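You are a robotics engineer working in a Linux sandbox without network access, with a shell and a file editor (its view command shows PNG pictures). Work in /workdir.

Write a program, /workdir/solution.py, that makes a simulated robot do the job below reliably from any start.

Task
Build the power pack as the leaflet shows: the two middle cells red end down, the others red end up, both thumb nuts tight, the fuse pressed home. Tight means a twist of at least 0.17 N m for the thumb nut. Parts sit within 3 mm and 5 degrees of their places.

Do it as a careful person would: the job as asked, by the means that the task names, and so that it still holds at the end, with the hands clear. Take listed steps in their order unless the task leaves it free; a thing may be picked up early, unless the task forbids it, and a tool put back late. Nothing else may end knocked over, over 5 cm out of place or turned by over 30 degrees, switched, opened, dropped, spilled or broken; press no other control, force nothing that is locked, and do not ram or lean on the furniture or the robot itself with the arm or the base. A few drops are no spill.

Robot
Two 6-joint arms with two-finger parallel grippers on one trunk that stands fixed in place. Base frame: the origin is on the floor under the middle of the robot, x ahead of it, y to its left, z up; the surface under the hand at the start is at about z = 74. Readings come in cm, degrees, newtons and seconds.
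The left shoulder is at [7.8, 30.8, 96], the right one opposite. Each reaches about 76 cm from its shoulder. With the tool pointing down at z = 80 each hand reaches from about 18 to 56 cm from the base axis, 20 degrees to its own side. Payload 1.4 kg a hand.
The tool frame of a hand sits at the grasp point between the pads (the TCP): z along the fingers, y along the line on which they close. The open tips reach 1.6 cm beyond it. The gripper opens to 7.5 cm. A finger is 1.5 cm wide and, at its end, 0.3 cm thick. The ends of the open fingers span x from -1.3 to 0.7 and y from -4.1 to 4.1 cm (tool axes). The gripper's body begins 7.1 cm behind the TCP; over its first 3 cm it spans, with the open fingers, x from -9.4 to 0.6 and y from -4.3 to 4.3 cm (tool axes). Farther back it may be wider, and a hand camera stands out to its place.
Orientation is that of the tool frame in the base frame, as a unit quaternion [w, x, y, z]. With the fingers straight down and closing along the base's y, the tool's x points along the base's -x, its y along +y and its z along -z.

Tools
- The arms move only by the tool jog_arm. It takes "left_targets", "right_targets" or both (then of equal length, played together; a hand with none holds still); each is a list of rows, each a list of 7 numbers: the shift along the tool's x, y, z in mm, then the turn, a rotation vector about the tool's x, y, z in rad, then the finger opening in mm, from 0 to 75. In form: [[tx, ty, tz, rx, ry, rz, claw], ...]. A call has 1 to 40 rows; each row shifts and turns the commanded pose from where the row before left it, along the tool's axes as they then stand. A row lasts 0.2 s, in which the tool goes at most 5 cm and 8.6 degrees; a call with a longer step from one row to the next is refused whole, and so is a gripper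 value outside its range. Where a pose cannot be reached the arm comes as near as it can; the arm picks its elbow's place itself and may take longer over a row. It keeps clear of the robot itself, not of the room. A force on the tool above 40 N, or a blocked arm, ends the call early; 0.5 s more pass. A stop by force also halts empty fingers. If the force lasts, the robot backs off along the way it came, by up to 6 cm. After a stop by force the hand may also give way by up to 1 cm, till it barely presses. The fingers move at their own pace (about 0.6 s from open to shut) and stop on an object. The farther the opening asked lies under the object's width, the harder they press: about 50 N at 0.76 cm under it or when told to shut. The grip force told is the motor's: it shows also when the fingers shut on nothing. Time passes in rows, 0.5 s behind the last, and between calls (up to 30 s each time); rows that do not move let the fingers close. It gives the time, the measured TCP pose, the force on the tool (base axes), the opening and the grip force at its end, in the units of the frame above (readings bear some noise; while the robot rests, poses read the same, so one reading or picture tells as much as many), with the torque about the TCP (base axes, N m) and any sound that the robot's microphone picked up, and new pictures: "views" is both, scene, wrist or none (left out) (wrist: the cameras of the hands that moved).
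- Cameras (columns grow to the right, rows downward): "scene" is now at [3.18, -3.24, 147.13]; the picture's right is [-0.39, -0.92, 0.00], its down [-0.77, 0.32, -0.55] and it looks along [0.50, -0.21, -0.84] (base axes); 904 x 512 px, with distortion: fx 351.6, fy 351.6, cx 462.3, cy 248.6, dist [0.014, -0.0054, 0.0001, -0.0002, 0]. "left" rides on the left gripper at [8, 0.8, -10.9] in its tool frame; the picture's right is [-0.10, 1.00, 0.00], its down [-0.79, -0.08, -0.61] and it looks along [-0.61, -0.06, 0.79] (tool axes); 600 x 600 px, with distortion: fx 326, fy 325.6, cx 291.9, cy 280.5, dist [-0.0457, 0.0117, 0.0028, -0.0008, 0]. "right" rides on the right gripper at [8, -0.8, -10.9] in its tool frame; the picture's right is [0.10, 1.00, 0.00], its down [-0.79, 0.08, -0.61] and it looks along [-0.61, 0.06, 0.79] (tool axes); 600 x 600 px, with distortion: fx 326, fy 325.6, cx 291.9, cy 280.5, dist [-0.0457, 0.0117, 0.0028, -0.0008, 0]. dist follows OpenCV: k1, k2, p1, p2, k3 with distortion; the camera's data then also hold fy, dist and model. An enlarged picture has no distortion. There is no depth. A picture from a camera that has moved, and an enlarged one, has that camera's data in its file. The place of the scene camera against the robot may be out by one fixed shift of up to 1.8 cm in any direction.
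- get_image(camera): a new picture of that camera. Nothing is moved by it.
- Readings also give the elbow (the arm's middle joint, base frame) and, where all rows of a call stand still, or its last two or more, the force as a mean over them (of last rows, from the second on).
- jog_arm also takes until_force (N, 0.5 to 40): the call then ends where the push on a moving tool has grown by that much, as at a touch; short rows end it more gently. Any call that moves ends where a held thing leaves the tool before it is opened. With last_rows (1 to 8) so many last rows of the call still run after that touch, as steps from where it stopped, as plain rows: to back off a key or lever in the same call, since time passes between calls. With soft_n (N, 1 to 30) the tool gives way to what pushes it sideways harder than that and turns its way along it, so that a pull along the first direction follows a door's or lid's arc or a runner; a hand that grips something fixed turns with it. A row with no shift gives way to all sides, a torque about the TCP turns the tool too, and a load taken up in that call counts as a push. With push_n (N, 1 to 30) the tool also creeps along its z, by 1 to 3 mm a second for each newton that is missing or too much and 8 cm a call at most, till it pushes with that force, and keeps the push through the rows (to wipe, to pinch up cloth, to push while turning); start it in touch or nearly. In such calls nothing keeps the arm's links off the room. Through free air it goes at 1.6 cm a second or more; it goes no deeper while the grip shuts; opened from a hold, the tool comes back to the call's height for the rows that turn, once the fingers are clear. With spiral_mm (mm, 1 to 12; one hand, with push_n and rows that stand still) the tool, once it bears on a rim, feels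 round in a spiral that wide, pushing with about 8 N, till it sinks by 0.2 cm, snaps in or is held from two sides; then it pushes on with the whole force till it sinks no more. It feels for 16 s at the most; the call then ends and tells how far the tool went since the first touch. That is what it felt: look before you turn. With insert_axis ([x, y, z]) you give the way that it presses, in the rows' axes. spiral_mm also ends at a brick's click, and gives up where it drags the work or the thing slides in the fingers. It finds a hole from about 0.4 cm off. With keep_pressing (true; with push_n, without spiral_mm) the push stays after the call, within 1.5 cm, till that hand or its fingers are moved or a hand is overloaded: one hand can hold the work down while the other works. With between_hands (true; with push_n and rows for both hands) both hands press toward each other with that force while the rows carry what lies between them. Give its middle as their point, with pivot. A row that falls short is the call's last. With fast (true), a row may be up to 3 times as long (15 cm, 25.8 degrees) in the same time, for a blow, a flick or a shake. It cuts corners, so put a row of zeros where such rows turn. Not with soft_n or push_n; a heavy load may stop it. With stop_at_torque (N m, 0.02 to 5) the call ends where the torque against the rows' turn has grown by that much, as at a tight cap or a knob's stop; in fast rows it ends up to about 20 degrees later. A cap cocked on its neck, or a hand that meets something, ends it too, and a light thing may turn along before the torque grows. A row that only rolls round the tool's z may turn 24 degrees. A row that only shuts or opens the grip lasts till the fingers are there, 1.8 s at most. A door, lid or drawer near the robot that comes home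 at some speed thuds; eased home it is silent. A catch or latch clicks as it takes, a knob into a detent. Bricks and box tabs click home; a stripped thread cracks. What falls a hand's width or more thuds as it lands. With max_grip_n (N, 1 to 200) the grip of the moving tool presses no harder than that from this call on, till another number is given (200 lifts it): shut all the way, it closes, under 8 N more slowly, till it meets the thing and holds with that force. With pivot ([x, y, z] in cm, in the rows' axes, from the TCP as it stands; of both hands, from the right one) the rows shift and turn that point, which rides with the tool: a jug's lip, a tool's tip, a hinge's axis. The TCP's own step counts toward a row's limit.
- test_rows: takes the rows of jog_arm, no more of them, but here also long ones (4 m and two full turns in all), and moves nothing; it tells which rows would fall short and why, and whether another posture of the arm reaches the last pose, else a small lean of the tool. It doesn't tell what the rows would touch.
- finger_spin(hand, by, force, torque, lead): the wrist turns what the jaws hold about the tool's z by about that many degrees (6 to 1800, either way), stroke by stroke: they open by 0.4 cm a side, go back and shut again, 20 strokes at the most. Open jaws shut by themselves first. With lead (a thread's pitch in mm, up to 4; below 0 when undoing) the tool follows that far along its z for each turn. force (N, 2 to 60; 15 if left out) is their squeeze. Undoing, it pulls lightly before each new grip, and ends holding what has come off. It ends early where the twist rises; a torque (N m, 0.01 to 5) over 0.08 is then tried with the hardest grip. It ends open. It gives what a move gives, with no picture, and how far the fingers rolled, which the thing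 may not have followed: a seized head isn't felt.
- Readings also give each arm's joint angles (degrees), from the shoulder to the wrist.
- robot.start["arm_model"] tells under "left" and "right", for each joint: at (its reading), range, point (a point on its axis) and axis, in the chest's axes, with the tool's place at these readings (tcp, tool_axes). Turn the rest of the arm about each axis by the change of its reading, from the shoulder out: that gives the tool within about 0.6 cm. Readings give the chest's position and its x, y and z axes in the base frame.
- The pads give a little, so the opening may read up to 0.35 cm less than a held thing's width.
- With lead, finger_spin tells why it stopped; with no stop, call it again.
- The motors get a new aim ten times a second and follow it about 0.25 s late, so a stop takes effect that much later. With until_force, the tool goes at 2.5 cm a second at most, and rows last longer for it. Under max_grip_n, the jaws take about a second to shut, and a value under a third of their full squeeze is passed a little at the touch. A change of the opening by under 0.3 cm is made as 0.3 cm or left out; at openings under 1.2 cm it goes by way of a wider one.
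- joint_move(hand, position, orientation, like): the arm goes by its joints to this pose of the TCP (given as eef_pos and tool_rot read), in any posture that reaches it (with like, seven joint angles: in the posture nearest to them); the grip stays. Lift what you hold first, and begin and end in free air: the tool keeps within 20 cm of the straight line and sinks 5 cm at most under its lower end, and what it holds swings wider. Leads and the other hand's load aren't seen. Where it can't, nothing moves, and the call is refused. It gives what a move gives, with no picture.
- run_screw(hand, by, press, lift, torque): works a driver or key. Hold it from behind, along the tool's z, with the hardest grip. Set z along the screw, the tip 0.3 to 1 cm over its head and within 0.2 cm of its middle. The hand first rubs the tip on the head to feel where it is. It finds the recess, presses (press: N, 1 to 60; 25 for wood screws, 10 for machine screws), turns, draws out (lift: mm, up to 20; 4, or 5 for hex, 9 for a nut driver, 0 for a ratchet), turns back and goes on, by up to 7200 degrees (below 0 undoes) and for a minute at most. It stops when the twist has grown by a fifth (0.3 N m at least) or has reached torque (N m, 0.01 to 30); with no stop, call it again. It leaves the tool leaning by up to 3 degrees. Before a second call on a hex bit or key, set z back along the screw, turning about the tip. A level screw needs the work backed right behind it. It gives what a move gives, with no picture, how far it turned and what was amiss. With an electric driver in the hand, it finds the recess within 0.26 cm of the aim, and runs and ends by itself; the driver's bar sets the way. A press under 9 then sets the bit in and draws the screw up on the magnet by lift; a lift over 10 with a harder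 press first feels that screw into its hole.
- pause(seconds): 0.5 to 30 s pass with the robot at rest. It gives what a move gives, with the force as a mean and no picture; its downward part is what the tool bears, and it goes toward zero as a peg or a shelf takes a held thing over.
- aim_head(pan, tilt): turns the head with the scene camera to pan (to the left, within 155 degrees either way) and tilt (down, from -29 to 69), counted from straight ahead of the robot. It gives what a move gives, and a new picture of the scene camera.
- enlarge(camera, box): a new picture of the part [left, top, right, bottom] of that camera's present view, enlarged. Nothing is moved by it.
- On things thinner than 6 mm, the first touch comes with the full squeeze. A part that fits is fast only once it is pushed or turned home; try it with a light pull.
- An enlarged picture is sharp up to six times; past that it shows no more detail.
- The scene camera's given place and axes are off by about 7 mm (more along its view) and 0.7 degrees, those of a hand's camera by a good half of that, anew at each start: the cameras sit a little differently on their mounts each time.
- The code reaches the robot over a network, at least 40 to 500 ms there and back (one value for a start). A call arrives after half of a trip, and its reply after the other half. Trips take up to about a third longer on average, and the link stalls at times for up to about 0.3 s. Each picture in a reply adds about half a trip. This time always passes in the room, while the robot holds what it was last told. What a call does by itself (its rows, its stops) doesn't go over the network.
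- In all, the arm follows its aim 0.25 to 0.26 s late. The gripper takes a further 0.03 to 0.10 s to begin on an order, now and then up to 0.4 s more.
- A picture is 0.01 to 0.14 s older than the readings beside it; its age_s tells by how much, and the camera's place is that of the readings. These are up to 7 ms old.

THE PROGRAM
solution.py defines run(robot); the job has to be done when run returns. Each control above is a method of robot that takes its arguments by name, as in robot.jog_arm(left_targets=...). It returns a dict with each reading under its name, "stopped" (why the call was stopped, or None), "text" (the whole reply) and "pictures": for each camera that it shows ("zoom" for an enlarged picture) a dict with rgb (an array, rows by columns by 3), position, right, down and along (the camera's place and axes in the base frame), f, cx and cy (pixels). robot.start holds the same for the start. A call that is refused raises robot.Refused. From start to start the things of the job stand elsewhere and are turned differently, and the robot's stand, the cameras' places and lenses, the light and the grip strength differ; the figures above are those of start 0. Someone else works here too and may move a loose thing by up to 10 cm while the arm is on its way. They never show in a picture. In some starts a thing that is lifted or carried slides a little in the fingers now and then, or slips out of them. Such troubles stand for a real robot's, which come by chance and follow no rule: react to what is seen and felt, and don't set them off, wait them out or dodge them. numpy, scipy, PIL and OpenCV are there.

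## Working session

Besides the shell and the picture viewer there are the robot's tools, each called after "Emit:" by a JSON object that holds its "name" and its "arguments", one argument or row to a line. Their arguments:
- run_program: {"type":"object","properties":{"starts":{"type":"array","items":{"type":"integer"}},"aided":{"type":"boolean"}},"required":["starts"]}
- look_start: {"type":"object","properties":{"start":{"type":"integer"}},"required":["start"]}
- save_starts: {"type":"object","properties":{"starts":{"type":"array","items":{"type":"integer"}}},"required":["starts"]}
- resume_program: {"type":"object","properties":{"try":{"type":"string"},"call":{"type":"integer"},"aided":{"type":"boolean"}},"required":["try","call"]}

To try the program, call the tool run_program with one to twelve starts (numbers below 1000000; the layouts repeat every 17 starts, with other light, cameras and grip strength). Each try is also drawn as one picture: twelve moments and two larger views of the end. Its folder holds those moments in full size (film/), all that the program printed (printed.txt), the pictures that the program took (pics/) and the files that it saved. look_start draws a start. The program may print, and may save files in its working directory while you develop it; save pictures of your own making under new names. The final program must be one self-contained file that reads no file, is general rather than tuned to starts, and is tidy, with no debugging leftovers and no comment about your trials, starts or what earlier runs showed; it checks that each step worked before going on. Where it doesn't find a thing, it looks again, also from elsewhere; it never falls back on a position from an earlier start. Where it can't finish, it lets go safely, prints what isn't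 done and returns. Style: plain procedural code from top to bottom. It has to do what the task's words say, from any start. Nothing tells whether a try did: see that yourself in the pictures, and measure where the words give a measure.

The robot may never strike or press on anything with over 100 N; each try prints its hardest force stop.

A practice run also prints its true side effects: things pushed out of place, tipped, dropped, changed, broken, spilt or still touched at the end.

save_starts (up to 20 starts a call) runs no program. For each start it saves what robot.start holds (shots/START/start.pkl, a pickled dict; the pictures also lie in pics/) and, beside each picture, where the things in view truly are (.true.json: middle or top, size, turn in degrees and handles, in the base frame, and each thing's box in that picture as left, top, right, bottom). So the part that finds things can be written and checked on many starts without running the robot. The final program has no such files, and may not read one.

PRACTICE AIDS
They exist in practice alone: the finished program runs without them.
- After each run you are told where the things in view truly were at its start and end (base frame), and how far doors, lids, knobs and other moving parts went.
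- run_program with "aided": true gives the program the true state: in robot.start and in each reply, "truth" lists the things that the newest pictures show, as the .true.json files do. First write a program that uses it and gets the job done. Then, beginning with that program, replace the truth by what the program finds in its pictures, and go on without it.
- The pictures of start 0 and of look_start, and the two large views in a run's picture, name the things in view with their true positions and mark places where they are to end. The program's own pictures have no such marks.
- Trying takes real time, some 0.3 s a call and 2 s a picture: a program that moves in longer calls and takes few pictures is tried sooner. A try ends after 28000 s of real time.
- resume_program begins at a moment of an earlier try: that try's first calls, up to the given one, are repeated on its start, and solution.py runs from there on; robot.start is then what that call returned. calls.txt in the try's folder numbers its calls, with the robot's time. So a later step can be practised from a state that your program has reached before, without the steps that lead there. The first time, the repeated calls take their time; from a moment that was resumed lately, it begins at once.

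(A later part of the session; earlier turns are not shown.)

```bash
cd /workdir/dev; cat src/a_math.py src/b_vision.py
```

```text
import functools
import itertools

import numpy as np
import cv2
from scipy.optimize import least_squares
from scipy.spatial import ConvexHull
from scipy.spatial.transform import Rotation

UP = np.array([0.0, 0.0, 1.0])
TABLE = 74.0


# ----------------------------------------------------------------------------- poses (cm, degrees)

def rot(v):
    return cv2.Rodrigues(np.array(v, float).reshape(3, 1))[0]


def rotvec(R):
    return Rotation.from_matrix(R).as_rotvec()


def rx(degrees):
    c, s = np.cos(np.radians(degrees)), np.sin(np.radians(degrees))
    return np.array([[1, 0, 0], [0, c, -s], [0, s, c]])


def ry(degrees):
    c, s = np.cos(np.radians(degrees)), np.sin(np.radians(degrees))
    return np.array([[c, 0, s], [0, 1, 0], [-s, 0, c]])


def rz(degrees):
    c, s = np.cos(np.radians(degrees)), np.sin(np.radians(degrees))
    return np.array([[c, -s, 0], [s, c, 0], [0, 0, 1]])


def pose(R=None, p=(0, 0, 0)):
    T = np.eye(4)
    if R is not None:
        T[:3, :3] = R
    T[:3, 3] = p
    return T


def inv(T):
    return pose(T[:3, :3].T, -T[:3, :3].T @ T[:3, 3])


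def rigid(T):
    """A pose freed of rounding errors."""
    return pose(rot(rotvec(T[:3, :3])), T[:3, 3])


def move_points(T, points):
    return np.asarray(points, float) @ T[:3, :3].T + T[:3, 3]


def unit(v):
    return v / np.maximum(np.linalg.norm(v, axis=-1, keepdims=True), 1e-9)


# ----------------------------------------------------------------------------- shapes

def outline_box(hx, hy, r=0.0, at=(0, 0)):
    """Corners of a rectangle with rounded corners, counter-clockwise."""
    points = []
    for k, (sx, sy) in enumerate(((1, 1), (-1, 1), (-1, -1), (1, -1))):
        for a in np.linspace(0, np.pi / 2, 5 if r else 1) + k * np.pi / 2:
            points.append((at[0] + sx * (hx - r) + r * np.cos(a), at[1] + sy * (hy - r) + r * np.sin(a)))
    return np.array(points)


def outline_disc(r, at=(0, 0), n=28, phase=0.0):
    a = phase + np.arange(n) * 2 * np.pi / n
    return np.c_[np.cos(a), np.sin(a)] * r * (1.004 if n > 12 else 1) + at


def prism(outline, z0, z1, colour, holes=(), bevel=0.0, step=0.2):
    """An upright convex solid with round through holes: its planes and sample points on its edges."""
    side = np.roll(outline, -1, 0) - outline
    length = np.linalg.norm(side, axis=1)
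    along = np.c_[side / length[:, None], np.zeros(len(side))]
    normal = np.c_[along[:, 1], -along[:, 0], along[:, 2]]
    planes = np.r_[np.c_[normal, (normal[:, :2] * outline).sum(1)], [(0, 0, 1, z1), (0, 0, -1, -z0)]]
    edges = []
    for k in range(len(outline)):
        n = max(1, round(length[k] / step))
        for t in (np.arange(n) + 0.5) / n:
            for z, cap in ((z0, -UP), (z1, UP)):
                point = np.r_[outline[k] + t * side[k], z] - bevel * (normal[k] + cap)
                edges.append(np.r_[point, along[k], normal[k], cap, bevel])
        n = round((z1 - z0) / step)
        for t in (np.arange(n) + 0.5) / max(n, 1):
            edges.append(np.r_[outline[k], z0 + t * (z1 - z0), UP, normal[k], normal[k - 1], 0])
    for x, y, r in holes:
        for a in np.arange(0, 2 * np.pi, 2 * np.pi / max(12, round(2 * np.pi * r / step))):
            out = np.array([np.cos(a), np.sin(a), 0])
            edges.append(np.r_[np.r_[x, y, z1] + r * out, np.cross(UP, out), UP, -UP - 1e-3 * out, 0])
    middle = np.r_[outline.mean(0), (z0 + z1) / 2]
    corners = np.r_[np.c_[outline, np.full(len(outline), z0)], np.c_[outline, np.full(len(outline), z1)]]
    return dict(planes=planes, edges=np.array(edges), colour=colour, holes=holes, z=(z0, z1), frame=np.eye(4),
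                corners=corners, middle=middle, radius=np.linalg.norm(corners - middle, axis=1).max())


def hull(corners, colour="none", step=0.6):
    """A convex solid by its corners. Without a colour it only hides things and takes up room."""
    corners = np.array(corners, float)
    mesh = ConvexHull(corners)
    edges = []
    for face, others in enumerate(mesh.neighbors):
        for k, other in enumerate(others):
            n1, n2 = mesh.equations[[face, other], :3]
            a, b = corners[sorted(np.delete(mesh.simplices[face], k))]
            n = round(np.linalg.norm(b - a) / step) if face < other and n1 @ n2 < 0.9999 else 0
            edges += [np.r_[a + (b - a) * (i + 0.5) / n, unit(b - a), n1, n2, 0] for i in range(n)]
    planes = np.unique(mesh.equations.round(6), axis=0) * (1, 1, 1, -1)
    middle = corners.mean(0)
    return dict(planes=planes, edges=np.reshape(edges, (-1, 13)), colour=colour, holes=(), frame=np.eye(4),
                corners=corners, middle=middle, radius=np.linalg.norm(corners - middle, axis=1).max())


def placed(shape, T):
    return [dict(s, frame=T @ s["frame"]) for s in shape]


def cast(shape, rays):
    """For unit rays from the origin: the distance to the first solid that each meets, and its index."""
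    near, which = np.full(len(rays), np.inf), np.full(len(rays), -1)
    for k, s in enumerate(shape):
        back = inv(s["frame"])
        eye, d = back[:3, 3], rays @ back[:3, :3].T
        to = s["middle"] - eye
        ids = np.flatnonzero(to @ to - (d @ to) ** 2 < s["radius"] ** 2)
        if not len(ids):
            continue
        d = d[ids]
        slope = d @ s["planes"][:, :3].T
        t = (s["planes"][:, 3] - s["planes"][:, :3] @ eye) / np.where(abs(slope) < 1e-9, 1e-9, slope)
        t_in, t_out = np.where(slope < 0, t, -np.inf).max(1), np.where(slope >= 0, t, np.inf).min(1)
        hit = (t_in < t_out) & (t_in > 0)
        for x, y, r in s["holes"]:
            a, b = (eye[:2] + d[:, :2] * u[:, None] - (x, y) for u in (t_in, t_out))
            inside = np.hypot(*a.T) < r
            hit &= ~(inside & (np.hypot(*b.T) < r))
            t_in = np.where(inside, t_out - 1e-3, t_in)
        hit &= t_in < near[ids]
        near[ids[hit]], which[ids[hit]] = t_in[hit], k
    return near, which


def contour(shape, T, others=()):
    """The visible outline of a shape at pose T in the camera's frame, among other solids in that frame.

    Gives points and outward directions in the shape's frame, and the colour on either side."""
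    own = placed(shape, T)
    points, outward, owner = [], [], []
    for k, s in enumerate(own):
        e, R = s["edges"], s["frame"][:3, :3]
        if not len(e) or s["colour"] == "none":
            continue
        p = move_points(s["frame"], e[:, :3])
        n1, n2 = e[:, 6:9] @ R.T, e[:, 9:12] @ R.T
        keep = (n1 * p).sum(1) * (n2 * p).sum(1) < 0
        out = unit(np.cross(e[keep, 3:6] @ R.T, p[keep]))
        out *= np.sign((out * (n1 + n2)[keep]).sum(1))[:, None]
        points.append(p[keep] + out * e[keep, 12:13])
        outward.append(out)
        owner.append(np.full(keep.sum(), k))
    p, out, owner = np.concatenate(points), np.concatenate(outward), np.concatenate(owner)
    scene = own + list(others)
    colours = np.array([COLOURS.index(s["colour"]) for s in scene] + [0])
    depth = np.linalg.norm(p, axis=1)
    _, inner = cast(scene, unit(p - 0.05 * out))
    beyond, outer = cast(scene, unit(p + 0.1 * out))
    keep = (inner == owner) & (beyond > depth - 0.3) & (p[:, 2] > 1)
    rim = outer == owner
    keep &= np.where(rim, colours[owner] != COLOURS.index("black"), colours[outer] != colours[owner])
    return move_points(inv(T), p[keep]), out[keep] @ T[:3, :3], colours[owner][keep], colours[outer][keep]


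# ----------------------------------------------------------------------------- pictures

COLOURS = ["none", "black", "white", "grey", "red", "orange", "brass", "green", "blue", "wood"]
HUES = {"red": (2, 15, 0.26), "orange": (33, 15, 0.2), "brass": (62, 24, 0.12), "green": (148, 35, 0.11),
        "blue": (-122, 35, 0.12), "wood": (46, 22, 0.08)}


def tint(rgb):
    """Red less green and green less blue, whatever the brightness."""
    return -np.diff(rgb, axis=-1) / (rgb.sum(-1, keepdims=True) + 20)


def likeness(rgb):
    """How much each pixel looks like each of COLOURS, from 0 to 1. Greys are told apart by contrast alone."""
    total, (u, v) = rgb.sum(-1) + 20, np.moveaxis(tint(rgb), -1, 0)
    strength, hue = np.hypot(u, v), np.degrees(np.arctan2(v, u))
    plain = np.clip((0.2 - strength) / 0.1, 0, 1)
    maps = [np.ones_like(total), np.clip((330 - total) / 120, 0, 1) * np.maximum(plain, total < 90), plain, plain]
    for name in COLOURS[4:]:
        middle, width, full = HUES[name]
        off = abs((hue - middle + 180) % 360 - 180)
        maps.append(np.clip(2 - off / width * 1.3, 0, 1) * np.clip(1.5 * strength / full - 0.5, 0, 1))
    brass = COLOURS.index("brass")
    maps[brass] = np.maximum(maps[brass], np.clip((rgb[..., :2].min(-1) - 215) / 25, 0, 1))
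    return np.stack(maps, -1).astype(np.float32)


def project(picture, p):
    return p[..., :2] / np.maximum(p[..., 2:], 0.1) * picture["f"] + (picture["cx"], picture["cy"])


def sample(image, uv):
    """Bilinear samples of an image at an array of pixel places of shape (rows, columns, 2)."""
    return cv2.remap(image, uv.astype(np.float32), None, cv2.INTER_LINEAR, borderMode=cv2.BORDER_REPLICATE)


def step_match(inside, outside, colour, behind):
    """How well pairs of colours across an edge agree with the expected ones, from 0 to 1."""
    a, b = likeness(inside), likeness(outside)
    pick = lambda maps, c: np.take_along_axis(maps, np.broadcast_to(c[..., None], maps.shape[:-1] + (1,)), -1)[..., 0]
    brighter = np.log((inside.sum(-1) + 20) / (outside.sum(-1) + 20))
    change = np.linalg.norm(inside - outside, axis=-1) / (inside.sum(-1) + outside.sum(-1) + 40)
    hue_step = np.maximum(1.3 * (1 - pick(b, colour)), np.linalg.norm(tint(inside) - tint(outside), axis=-1) / 0.07 - 0.6)
    contrast = np.select([colour == 1, colour == 2, (colour == 3) | (colour == behind)],
                         [-brighter / 0.45, brighter / 0.18, change / 0.06], hue_step)
    contrast = np.where((colour <= 3) & (behind > 3), np.maximum(contrast, pick(b, behind) - pick(a, behind)), contrast)
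    return pick(a, colour) * np.clip(contrast, 0, 1) * np.where(behind > 3, 0.4 + 0.6 * pick(b, behind), 1)


def edge_candidates(picture, uv, normal, colour, behind, reach):
    """Along each normal: the offsets in pixels of the three steps that fit best, and their merits."""
    gap = picture["gap"]
    s = np.arange(-reach - gap - 1, reach + gap + 2)
    profile = sample(picture["image"], uv[:, None] + s[None, :, None] * normal[:, None])
    slope = np.linalg.norm(profile[:, 2:] - profile[:, :-2], axis=-1)[:, gap - 1:len(s) - gap - 1]
    before, here, after = slope[:, :-2], slope[:, 1:-1], slope[:, 2:]
    inside, outside = profile[:, 1:-2 * gap - 1], profile[:, 2 * gap + 1:-1]
    merit = step_match(inside, outside, colour[:, None], behind[:, None])
    merit *= (here >= before) & (here > after)
    merit *= np.clip(here / (0.25 * np.linalg.norm(inside - outside, axis=-1) + 4), 0, 1) ** 2
    offset = s[gap + 1:-gap - 1] + 0.5 * (after - before) / np.maximum(2 * here - before - after, 1e-3)
    best = np.argsort(-merit, 1)[:, :3]
    return np.take_along_axis(offset, best, 1), np.take_along_axis(merit, best, 1)


def in_picture(picture, uv, margin=3):
    h, w = picture["image"].shape[:2]
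    return (uv[..., 0] > margin) & (uv[..., 1] > margin) & (uv[..., 0] < w - margin) & (uv[..., 1] < h - margin)


def nudge(T, d):
    return T @ pose(rot(d[3:]), d[:3])


def difference(A, B):
    """The nudge that takes A to B."""
    D = inv(A) @ B
    return np.r_[D[:3, 3], rotvec(D[:3, :3])]


def refine(picture, shape, T, prior, spread, others=(), reach=0.5):
    """Fits a shape's pose in the camera's frame to the edges in a picture.

    The pose is expected at prior, give or take spread (cm and degrees, in the shape's own axes).
    Gives the pose, the share of the outline that was found, and the number of outline points."""
    stiffness = np.diag(1 / np.r_[spread[:3], np.radians(spread[3:])] ** 2)
    scale = picture["f"] / np.linalg.norm(T[:3, 3])
    fine = max(0.8, 0.025 * scale)
    for span in (max(reach * scale, 4), max(0.4 * reach * scale, 4), 3 * fine + 1):
        points, out, colour, behind = contour(shape, T, others)
        p = move_points(T, points)
        uv = project(picture, p)
        keep = in_picture(picture, uv)
        if keep.sum() < 12:
            return T, 0.0, int(keep.sum())
        points, uv = points[keep], uv[keep]
        normal = unit(project(picture, p[keep] + 0.01 * out[keep] @ T[:3, :3].T) - uv)
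        offset, merit = edge_candidates(picture, uv, normal, colour[keep], behind[keep], int(np.ceil(span)))
        for sigma in np.geomspace(max(span / 2, fine), max(span / 6, fine), 6):
            p = move_points(T, points)
            miss = offset - ((project(picture, p) - uv) * normal).sum(1)[:, None]
            weight = merit * np.exp(-0.5 * (miss / sigma) ** 2)
            found = weight.max(1)
            weight /= weight.sum(1, keepdims=True) + 0.15
            g = picture["f"] / p[:, 2:] * np.c_[normal, -(normal * p[:, :2]).sum(1) / p[:, 2]] @ T[:3, :3]
            J = np.c_[g, np.cross(points, g)]
            trust = 0.5 / sigma ** 2
            H = trust * J.T @ (J * weight.sum(1)[:, None]) + stiffness
            T = nudge(T, np.linalg.solve(H, trust * J.T @ (weight * miss).sum(1) + stiffness @ difference(T, prior)))
    return T, float(np.minimum(found / 0.5, 1).mean()), len(points)


def search(picture, shape, starts, shifts, others=(), slack=0.2, keep=3):
    """Slides a shape's outline over a picture. starts are poses and shifts are vectors, in the camera's frame.

    Gives the best few poses that differ from each other, each with its score."""
    blur = 0.35 * slack * picture["f"] / np.linalg.norm(starts[0][:3, 3])
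    image = cv2.GaussianBlur(picture["image"], (0, 0), max(blur, 0.5))
    results = []
    for T in starts:
        points, out, colour, behind = contour(shape, T, [s for s in others if s["colour"] != "none"])
        if len(points) < 12:
            continue
        ids = np.linspace(0, len(points) - 1, min(len(points), 110)).astype(int)
        p, out = move_points(T, points[ids]), out[ids] @ T[:3, :3].T
        inner, outer = (project(picture, shifts[:, None] + p + side * slack * out) for side in (-1, 1))
        match = step_match(sample(image, inner), sample(image, outer), colour[ids][None], behind[ids][None])
        seen = in_picture(picture, inner)
        if "covered" in picture:
            seen &= sample(picture["covered"], inner) < 0.5
        score = (match * seen).sum(1) / np.maximum(seen.sum(1), 0.6 * len(ids))
        results += [(float(score[k]), pose(p=shifts[k]) @ T) for k in np.argsort(-score)[:keep * 4]]
    best = []
    for score, T in sorted(results, key=lambda r: -r[0]):
        apart = [difference(T, B) for _, B in best]
        if len(best) < keep and all(np.linalg.norm(d[:3]) > 4 * slack or np.linalg.norm(d[3:]) > 0.3 for d in apart):
            best.append((score, T))
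    return best


def camera_frame(picture):
    return rigid(pose(np.array([picture["right"], picture["down"], picture["along"]]).T, picture["position"]))


def prepare(picture):
    """Readies a picture without distortion for fitting."""
    rgb = picture["rgb"].astype(np.float32)
    small = rgb[::6, ::6].reshape(-1, 3)
    grey = small[(np.ptp(small, axis=1) < 0.25 * small.max(1)) & (small.min(1) > 60) & (small.max(1) < 235)]
    cast_of = np.median(grey / grey.mean(1, keepdims=True), 0) if len(grey) > 200 else np.ones(3)
    return dict(image=cv2.GaussianBlur(rgb / cast_of.astype(np.float32), (0, 0), 0.8), gap=3,
                frame=camera_frame(picture), f=picture["f"], cx=picture["cx"], cy=picture["cy"])
```

```bash
cd /workdir/dev; cat src/c_models.py src/d_kin.py src/e_arm.py
```

```text
# ----------------------------------------------------------------------------- the parts
# Each part's frame sits in the middle of its underside, with z up and x along the pack.

COLUMN, ROW, POST = 2.7, 1.7, 5.61
SOCKETS = [(i * COLUMN, j * ROW) for i in (0, -1, 1) for j in (1, -1)]
POSTS = [(-POST, 0), (POST, 0)]


def decal(outline, z, colour, step=0.2):
    return prism(outline, z, z + 0.01, colour, step=step)


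def white_plate(outline, height, holes):
    """Only the top of a white plate stands out from the table; its sides are in shade."""
    return [prism(outline, 0, height - 0.02, "none", holes), prism(outline, height - 0.02, height, "white", holes)]


BASE = [prism(outline_box(8.15, 4.43), 0, 1.1, "none"), decal(outline_box(8.13, 4.41), 1.11, "white", 0.3),
        prism(outline_box(4.29, 3.08, 0.37), 1.12, 2.55, "black", [(x, y, 1.0) for x, y in SOCKETS]),
        prism(outline_box(0.77, 1.27, 0.15, (7.41, 0)), 1.12, 2.31, "brass", bevel=0.12)]
BASE += [decal(outline_disc(0.62, at), 1.2, "white") for at in SOCKETS]
BASE += [prism(outline_disc(0.647, at, 6, np.pi / 6), 1.12, 6.25, "brass") for at in POSTS]
BASE += [prism(outline_disc(0.29, at, 16), 6.25, 9.9, "grey", bevel=0.08) for at in POSTS]
BASE += [decal(outline_box(*arm, at=(x, -3.8)), 1.12, "red") for x in (-COLUMN, COLUMN)
         for arm in ((0.415, 0.108), (0.108, 0.415))]
CELL = [prism(outline_disc(0.92), 0, 5.25, "green", bevel=0.05),
        prism(outline_disc(0.92), 5.25, 6.5, "red", bevel=0.05),
        decal(outline_disc(0.415), 6.5, "grey"), decal(outline_disc(0.73), -0.01, "grey")]
FRAME = white_plate(outline_box(6.61, 2.97, 0.42), 0.8, [(*at, 0.965) for at in SOCKETS] + [(*at, 0.345) for at in POSTS])
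WIDE = [prism(outline_box(2.6, 2.95, 0.5), 0, 1.2, "blue", bevel=0.03), decal(outline_box(2.01, 2.26), 1.2, "orange")]
NARROW = [prism(outline_box(1.25, 2.95, 0.5), 0, 1.2, "red", bevel=0.03), decal(outline_box(0.66, 2.26), 1.2, "orange")]
BOARD = [prism(outline_box(6.6, 2.49), 1.3, 1.6, "green", [(x, y, 0.378) for x, y in POSTS]),
         prism(outline_box(1.69, 0.585), 1.6, 2.87, "black"),
         prism(outline_box(1.085, 0.435, at=(-2.51, -1.86)), 1.6, 2.39, "white")]
BOARD += [prism(outline_box(0.4, 0.45, at=(x, 1.66)), 1.6, 1.82, "black") for x in (-0.6, 0.6, 1.8, 3.0)]
BOARD += [prism(outline_disc(0.6, at, 8), 0, 1.3, "none", [(*at, 0.378)]) for at in POSTS]
NUT = [prism(outline_disc(1.19), 0.43, 1.4, "brass", [(0, 0, 0.32)], step=0.15),
       prism(outline_disc(0.6, n=8), 0, 0.43, "none")]
FUSE = [prism(outline_box(1.44, 0.45, 0.1), 1.19, 3.3, "orange", bevel=0.08, step=0.15)]
FUSE += [prism(outline_box(0.41, 0.03, at=(x, 0)), 0, 1.19, "grey", step=0.15) for x in (-0.83, 0.83)]
HOLDER = white_plate(outline_box(6.6, 4.6, 0.5), 1.6, [(x, y, 1.0) for x in (-4.6, 0, 4.6) for y in (-2.7, 2.7)])
REST = [prism(outline_box(8.75, 3.5), 0, 0.5, "wood", step=0.4),
        prism(outline_box(0.48, 3.2, at=(-6.6, 0)), 0.5, 1.6, "wood", step=0.4),
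        prism(outline_box(0.48, 3.2, at=(1.4, 0)), 0.5, 1.6, "wood", step=0.4),
        prism(outline_box(0.9, 1.8, at=(6.85, 0)), 0.5, 2.1, "wood", step=0.4)]
LEAFLET = placed([prism(outline_box(15.1, 21.1, at=(15.1, 0)), -0.1, 0, "white", step=0.8)], pose(ry(-60)))
LEAFLET += [hull([(x, y, z) for x, z in ((0.4, 0), (15.5, 26), (24, 26), (24, 0)) for y in (-21, 21)], step=1.5)]


# ----------------------------------------------------------------------------- the hand

TIP = 1.5
FINGER = [(TIP, -0.45, 0.65, 0.27), (-1.2, -2.7, 0.68, 0.72), (-5.0, -6.0, 0.7, 2.6), (-7.1, -8.8, 0.7, 3.2)]


def block(xs, ys, zs):
    return hull([(x, y, z) for x in xs for y in ys for z in zs])


def fingers(opening, pad=0.0):
    """The fingers in the tool's frame, grown by pad."""
    return [hull([(x, side * (opening / 2 + y), z + pad * (z > 0)) for z, x0, x1, thick in levels
                  for x in (x0 - pad, x1 + pad) for y in (-pad, thick + pad)])
            for side in (-1, 1) for levels in zip(FINGER, FINGER[1:])]


def fingertips():
    """The faces that make the outline of the wide open fingers, as the hand's camera sees it."""
    solids = []
    for side in (-1, 1):
        inner = ((0.65, 1.4), (-0.41, 1.4), (-1.61, 0.1), (-4.23, -3.9), (0.65, -3.9))
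        solids.append(hull([(x, side * y, z) for x, z in inner for y in (3.765, 3.785)], "black", 0.08))
        for edge in (((1.4, 0.25), (-0.94, 0.67), (-3.9, 0.67)), ((0.06, 0.1), (-3.9, 1.88))):
            solids.append(hull([(x, side * (3.765 + y), z) for z, thick in edge for y in (0.01, thick)
                                for x in (0.62, 0.64)], "black", 0.08))
    return [dict(s, edges=s["edges"][s["edges"][:, 2] > -2.9]) for s in solids]


PALM = [block((-9.8, 1.2), (-5.2, 5.2), (-6.2, -10.2))]
WRIST = [block((6.3, 10), (-2.7, 2.7), (-9.2, -13.4)), block((-1, 8), (-1.5, 1.5), (-10, -14)),
         block((-8.4, -0.4), (-4, 4), (-10, -17)), block((-9.9, 1.1), (-5.5, 5.5), (-14, -28))]
ROBOT_PLATE = [block((-10, 15.5), (-48, 48), (85, 89))]


# ----------------------------------------------------------------------------- the arms' geometry
# Joint angles are counted as on the right arm, with the wrist's sideways joint from its middle.
# The true angles are the readings plus OFFSET, which is found by calibration.

SIDE = {"left": 1, "right": -1}
OTHER = {"left": "right", "right": "left"}
LOW = np.array([-120, -60, 24, -86, -84, -115.0])
HIGH = np.array([120, 112, 171, 86, 84, 115.0])
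OFFSET = {hand: np.zeros(6) for hand in SIDE}
AXES = (2, 1, 1, 1, 0, 2)


def link_frames(hand, q):
    """The frames of the six joints and of the tool."""
    steps = [pose(rz(q[0]), (6, 30 * SIDE[hand], 96)), pose(ry(q[1]), (2, 0, 0)), pose(ry(q[2]), (0, 0, 26.4)),
             pose(ry(q[3]), (-6, 0, 24.5)), pose(rx(q[4]), (0, 0, 7.4)), pose(rz(q[5])), pose(p=(4.4, 0, 16.625))]
    frames = [steps[0]]
    for step in steps[1:]:
        frames.append(frames[-1] @ step)
    return frames


def forward(hand, q):
    return link_frames(hand, q)[-1]


def jacobian(hand, q):
    """The tool's shift (cm) and turn (degrees) in base axes for a degree of each joint."""
    frames = link_frames(hand, q)
    axes = np.array([F[:3, a] for F, a in zip(frames, AXES)])
    arms = frames[-1][:3, 3] - np.array([F[:3, 3] for F in frames[:6]])
    return np.r_[np.radians(np.cross(axes, arms).T), axes.T]


def inverse(hand, T):
    """The joint angles for a tool pose, or None where it is too far."""
    wrist = T[:3, 3] - T[:3, :3] @ (4.4, 0, 16.625) - (6, 30 * SIDE[hand], 96)
    q1 = np.degrees(np.arctan2(wrist[1], wrist[0]))
    M = rz(-q1) @ T[:3, :3]
    pitch = np.degrees(np.arctan2(M[0, 2], M[2, 2])) % 360
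    q5 = np.degrees(np.arcsin(np.clip(-M[1, 2], -1, 1)))
    N = (ry(pitch) @ rx(q5)).T @ M
    out = np.hypot(wrist[0], wrist[1]) - 2 - 7.4 * np.sin(np.radians(pitch))
    up = wrist[2] - 7.4 * np.cos(np.radians(pitch))
    forearm = np.hypot(24.5, 6)
    c = (out ** 2 + up ** 2 - 26.4 ** 2 - forearm ** 2) / (2 * 26.4 * forearm)
    if abs(c) > 1:
        return None
    bend = np.arccos(c)
    q2 = np.degrees(np.arctan2(out, up) - np.arctan2(forearm * np.sin(bend), 26.4 + forearm * c))
    q3 = np.degrees(bend + np.arctan2(6, 24.5))
    return np.array([q1, q2, q3, pitch - q2 - q3, q5, np.degrees(np.arctan2(N[1, 0], N[0, 0]))])


def room(hand, T):
    """How many degrees the joints keep from their limits at a tool pose; negative where it is out of reach."""
    q = inverse(hand, T)
    return -90.0 if q is None else float(np.minimum(q - OFFSET[hand] - LOW, HIGH + OFFSET[hand] - q).min())


def pointing(yaw, lean=0.0):
    """The tool pointing down with its camera toward -x, its tip leaning away from the camera, then turned by yaw."""
    return rz(yaw) @ ry(180 - lean)


def read_pose(reply, hand):
    w, x, y, z = reply[hand + "_tool_rot"]
    return pose(Rotation.from_quat([x, y, z, w]).as_matrix(), reply[hand + "_eef_pos"])


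# ----------------------------------------------------------------------------- driving the arms
# The joints lag behind their aim by a band of friction. Every move leads each joint by that band,
# and ends by taking the lead away, so that the arm does not creep on.

BAND = np.array([0.35, 0.72, 0.72, 0.62, 0.68, 0.62])
LAG = np.array([0.05, 0.1, 0.08, 0.17, 0.17, 0.17])
ROW_TIME = 0.2


class Trouble(Exception):
    """A step did not go as planned."""


def make_arm(robot, hand):
    """An arm's state: its true joint angles q, its aim in the readings' terms, how far it sags, and what it holds."""
    read, lens = inverse(hand, read_pose(robot.start, hand)), robot.start["pictures"][hand]
    return dict(robot=robot, hand=hand, q=read, aim=read, offset=OFFSET[hand], band=BAND.copy(), sag=np.zeros(6),
                lens=lens, mount=inv(read_pose(robot.start, hand)) @ camera_frame(lens),
                claw=7.5, claw_told=7.5, width=robot.start[hand + "_grip_width"], held=None)


def tool(arm):
    return forward(arm["hand"], arm["q"])


def take_reply(arm, reply):
    read = inverse(arm["hand"], read_pose(reply, arm["hand"]))
    if read is None:
        read = np.array(reply[arm["hand"] + "_joint angles"])[[0, 1, 3, 4, 5, 6]] - (0, 0, 0, 0, 90, 0)
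        read[[0, 4, 5]] *= -SIDE[arm["hand"]]
    arm.update(q=read + arm["offset"], width=reply[arm["hand"] + "_grip_width"], reply=reply)
    if reply["stopped"] or abs(read - arm["aim"]).max() > 6:
        arm["aim"] = read


def send(arm, aims, **options):
    """Sends a series of joint aims as rows, after one for the fingers if they are to move. Gives why the arm stopped early, or None."""
    hand, rows, ends, last = arm["hand"], [], [], arm["aim"]
    stride = 3 if options.get("fast") else 1
    for aim in [last] * (arm["claw"] != arm["claw_told"]) + list(aims):
        d = difference(forward(hand, last), forward(hand, aim))
        n = int(max(np.linalg.norm(d[:3]) / 4.8, np.degrees(np.linalg.norm(d[3:])) / 8.3) / stride) + 1
        for k in range(n):
            d = difference(*(forward(hand, last + (aim - last) * j / n) for j in (k, k + 1)))
            rows.append([*(10 * d[:3]).tolist(), *d[3:].tolist(), 10 * float(arm["claw"])])
        ends += between(last, aim, n)
        last = aim
    for first in range(0, len(rows), 40):
        arm.update(aim=ends[first:first + 40][-1], claw_told=arm["claw"])
        reply = arm["robot"].jog_arm(**{hand + "_targets": rows[first:first + 40]}, views="none", **options)
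        take_reply(arm, reply)
        if reply["stopped"]:
            return reply["stopped"]
    return None


def drive(arm, path, wait=2, free=True, **options):
    """Follows joint angles, one set to a row. In free air, the miss at the end is learnt from."""
    path = np.r_[[arm["q"]], path]
    speed = np.gradient(np.r_[path, path[-1:]], axis=0)[:-1] / ROW_TIME
    speed[[0, -1]] = 0
    way, run, aims = np.zeros(6), np.zeros(6), []
    for k, q in enumerate(path):
        step = path[min(k + 1, len(path) - 1)] - path[max(k - 1, 0)]
        turned = (abs(step) > 0.04) & (np.sign(step) != way)
        way = np.where(turned, np.sign(step), way)
        run = np.where(turned, 0, run) + abs(q - path[max(k - 1, 0)])
        band = arm["band"] + (0, 0.95 * max(np.sin(np.radians(q[1])), 0), 0, 0, 0, 0)
        aims.append(q + way * band + LAG * speed[k])
    stopped = send(arm, np.array(aims + aims[-1:] * wait + [path[-1]]) - arm["offset"] - arm["sag"], **options)
    if free and not stopped:
        miss = np.where(run > 0.7, arm["q"] - path[-1], 0).clip(-0.8, 0.8)
        arm["sag"] = np.clip(arm["sag"] + 0.6 * miss, -3, 3)
        arm["band"] = np.clip(arm["band"] - 0.1 * way * miss, 0.6 * BAND, 1.6 * BAND)
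    return stopped


def between(a, b, n=None):
    """Joint angles on the way from a to b, without a."""
    n = n or int(abs(b - a).max() / 3) + 1
    return [a + (b - a) * k / n for k in range(1, n + 1)]


def straight(hand, A, B):
    """Joint angles along a straight line between two tool poses, or None where it leaves the arm's reach."""
    d = difference(A, B)
    n = int(max(np.linalg.norm(d[:3]), np.degrees(np.linalg.norm(d[3:])) / 3)) + 1
    path = [inverse(hand, nudge(A, d * k / n)) for k in range(1, n + 1)]
    return None if any(q is None for q in path) else path


def paced(arm, path, speed):
    """One set of joint angles to a row along a path, easing in and out of speed (cm/s)."""
    path = np.r_[[arm["q"]], path]
    poses = [forward(arm["hand"], q) for q in path]
    steps = np.array([difference(A, B) for A, B in zip(poses, poses[1:])])
    rows = np.max([np.linalg.norm(steps[:, :3], axis=1) / (speed * ROW_TIME),
                   np.degrees(np.linalg.norm(steps[:, 3:], axis=1)) / min(7.2, 0.7 * speed),
                   abs(np.diff(path, axis=0)).max(1) / 9], axis=0)
    done = np.r_[0, np.cumsum(rows + 1e-6)]
    n = int(done[-1] + 2.6)
    pace = np.minimum(1, np.minimum(np.arange(n) + 1.2, np.arange(n)[::-1] + 0.7) / 2.2)
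    return np.array([np.interp(np.cumsum(pace) / pace.sum() * done[-1], done, joint) for joint in path.T]).T


def set_fingers(arm, opening):
    arm["claw"] = float(np.clip(opening, 0, 7.5))
    send(arm, [arm["aim"]])


def steering(arm, goal):
    """The changes of the turret, shoulder, wrist and roll that take the held part to the place and heading of goal.

    Also gives the part's shift for a degree of each joint."""
    T, J, used = tool(arm) @ arm["hold"], jacobian(arm["hand"], arm["q"]), [0, 1, 3, 5]
    shift = J[:3] + np.cross(np.radians(J[3:].T), T[:3, 3] - tool(arm)[:3, 3]).T
    miss = np.r_[goal[:3, 3] - T[:3, 3], np.degrees(rotvec(goal[:3, :3] @ T[:3, :3].T))[2]]
    change = np.zeros(6)
    change[used] = np.linalg.solve(np.r_[shift, J[5:]][:, used], miss)
    return change, shift


def trim(arm, goal, span, within):
    """Sets the joints so that lowering the shoulder alone takes the held part, out to span, to the pose goal.

    Joints stick when they are moved by a little, so those that are off back away and come in afresh.
    Tells whether any had to."""
    change, shift = steering(arm, goal)
    sideways = np.linalg.norm(shift - np.outer(shift[:, 1], shift[2] / shift[2, 1]), axis=0)
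    off = abs(change) * (sideways + (0, 0, 0, 0, 0, np.radians(span))) > within
    log('   trim', (change * sideways)[[0, 3]], change[5].round(2), 'above', ((tool(arm) @ arm["hold"])[2, 3] - goal[2, 3]).round(2))
    if off.any():
        there = arm["q"] + off * change
        away = there + off * (0.9, 0, 0, np.copysign(1.7, shift[2, 3]), 0, 1.4)
        drive(arm, between(arm["q"], away, 2) + [away] + between(away, there, 4))
    return off.any()


def dip(arm, goal, depth):
    """Lowers the shoulder alone, until the held part is by depth below the pose goal."""
    change, shift = steering(arm, goal)
    drive(arm, between(arm["q"], arm["q"] + (0, change[1] - depth / shift[2, 1], 0, 0, 0, 0), 4), free=False)


def hover(arm, T, height):
    """Goes to where the shoulder alone lowers the tool by height to T. The turret has play, so it comes from one side."""
    q = inverse(arm["hand"], T)
    if q is None:
        raise Trouble("a place is out of the %s arm's reach" % arm["hand"])
    q[1] += height / jacobian(arm["hand"], q)[2, 1]
    away = q + (0.9, -1.2, 0, 0, 0, 0)
    drive(arm, [*paced(arm, between(arm["q"], away), 6), *between(away, q, 4)])


# ----------------------------------------------------------------------------- room for the hands

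def body_of(solids):
    """Solids gathered for distance tests."""
    points, planes = [], []
    for s in solids:
        edges = s["edges"][:, :3]
        points.append(move_points(s["frame"], edges[::1 + len(edges) // 110]))
        planes.append(s["planes"] * (1, 1, 1, -1) @ inv(s["frame"]))
    sizes = np.array([len(p) for p in planes])
    return dict(points=np.concatenate(points), planes=np.concatenate(planes), starts=np.cumsum(sizes) - sizes)


def outside(body, points):
    """How far the nearest of the points lies outside a body; a little less than that by its corners."""
    if not len(points):
        return np.inf
    heights = body["planes"][:, :3] @ points.T + body["planes"][:, 3:]
    return float(np.maximum.reduceat(heights, body["starts"]).min())


@functools.lru_cache(200)
def hand_solids(opening):
    return fingers(opening) + PALM + WRIST


@functools.lru_cache(200)
def hand_body(opening):
    return body_of(hand_solids(opening))


def moved(body, T):
    points = move_points(T, body["points"])
    return dict(body, points=points, planes=body["planes"] @ inv(T), low=points.min(0), high=points.max(0))


def gap(body, obstacles, enough=3.0):
    """The room between a body and other bodies, counted no further than enough."""
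    for other in obstacles:
        if enough > 0 and (other["low"] < body["high"] + enough).all() and (other["high"] > body["low"] - enough).all():
            for a, b in ((body, other), (other, body)):
                near = ((b["points"] > a["low"] - enough) & (b["points"] < a["high"] + enough)).all(1)
                enough = min(enough, outside(a, b["points"][near]))
    return enough
```

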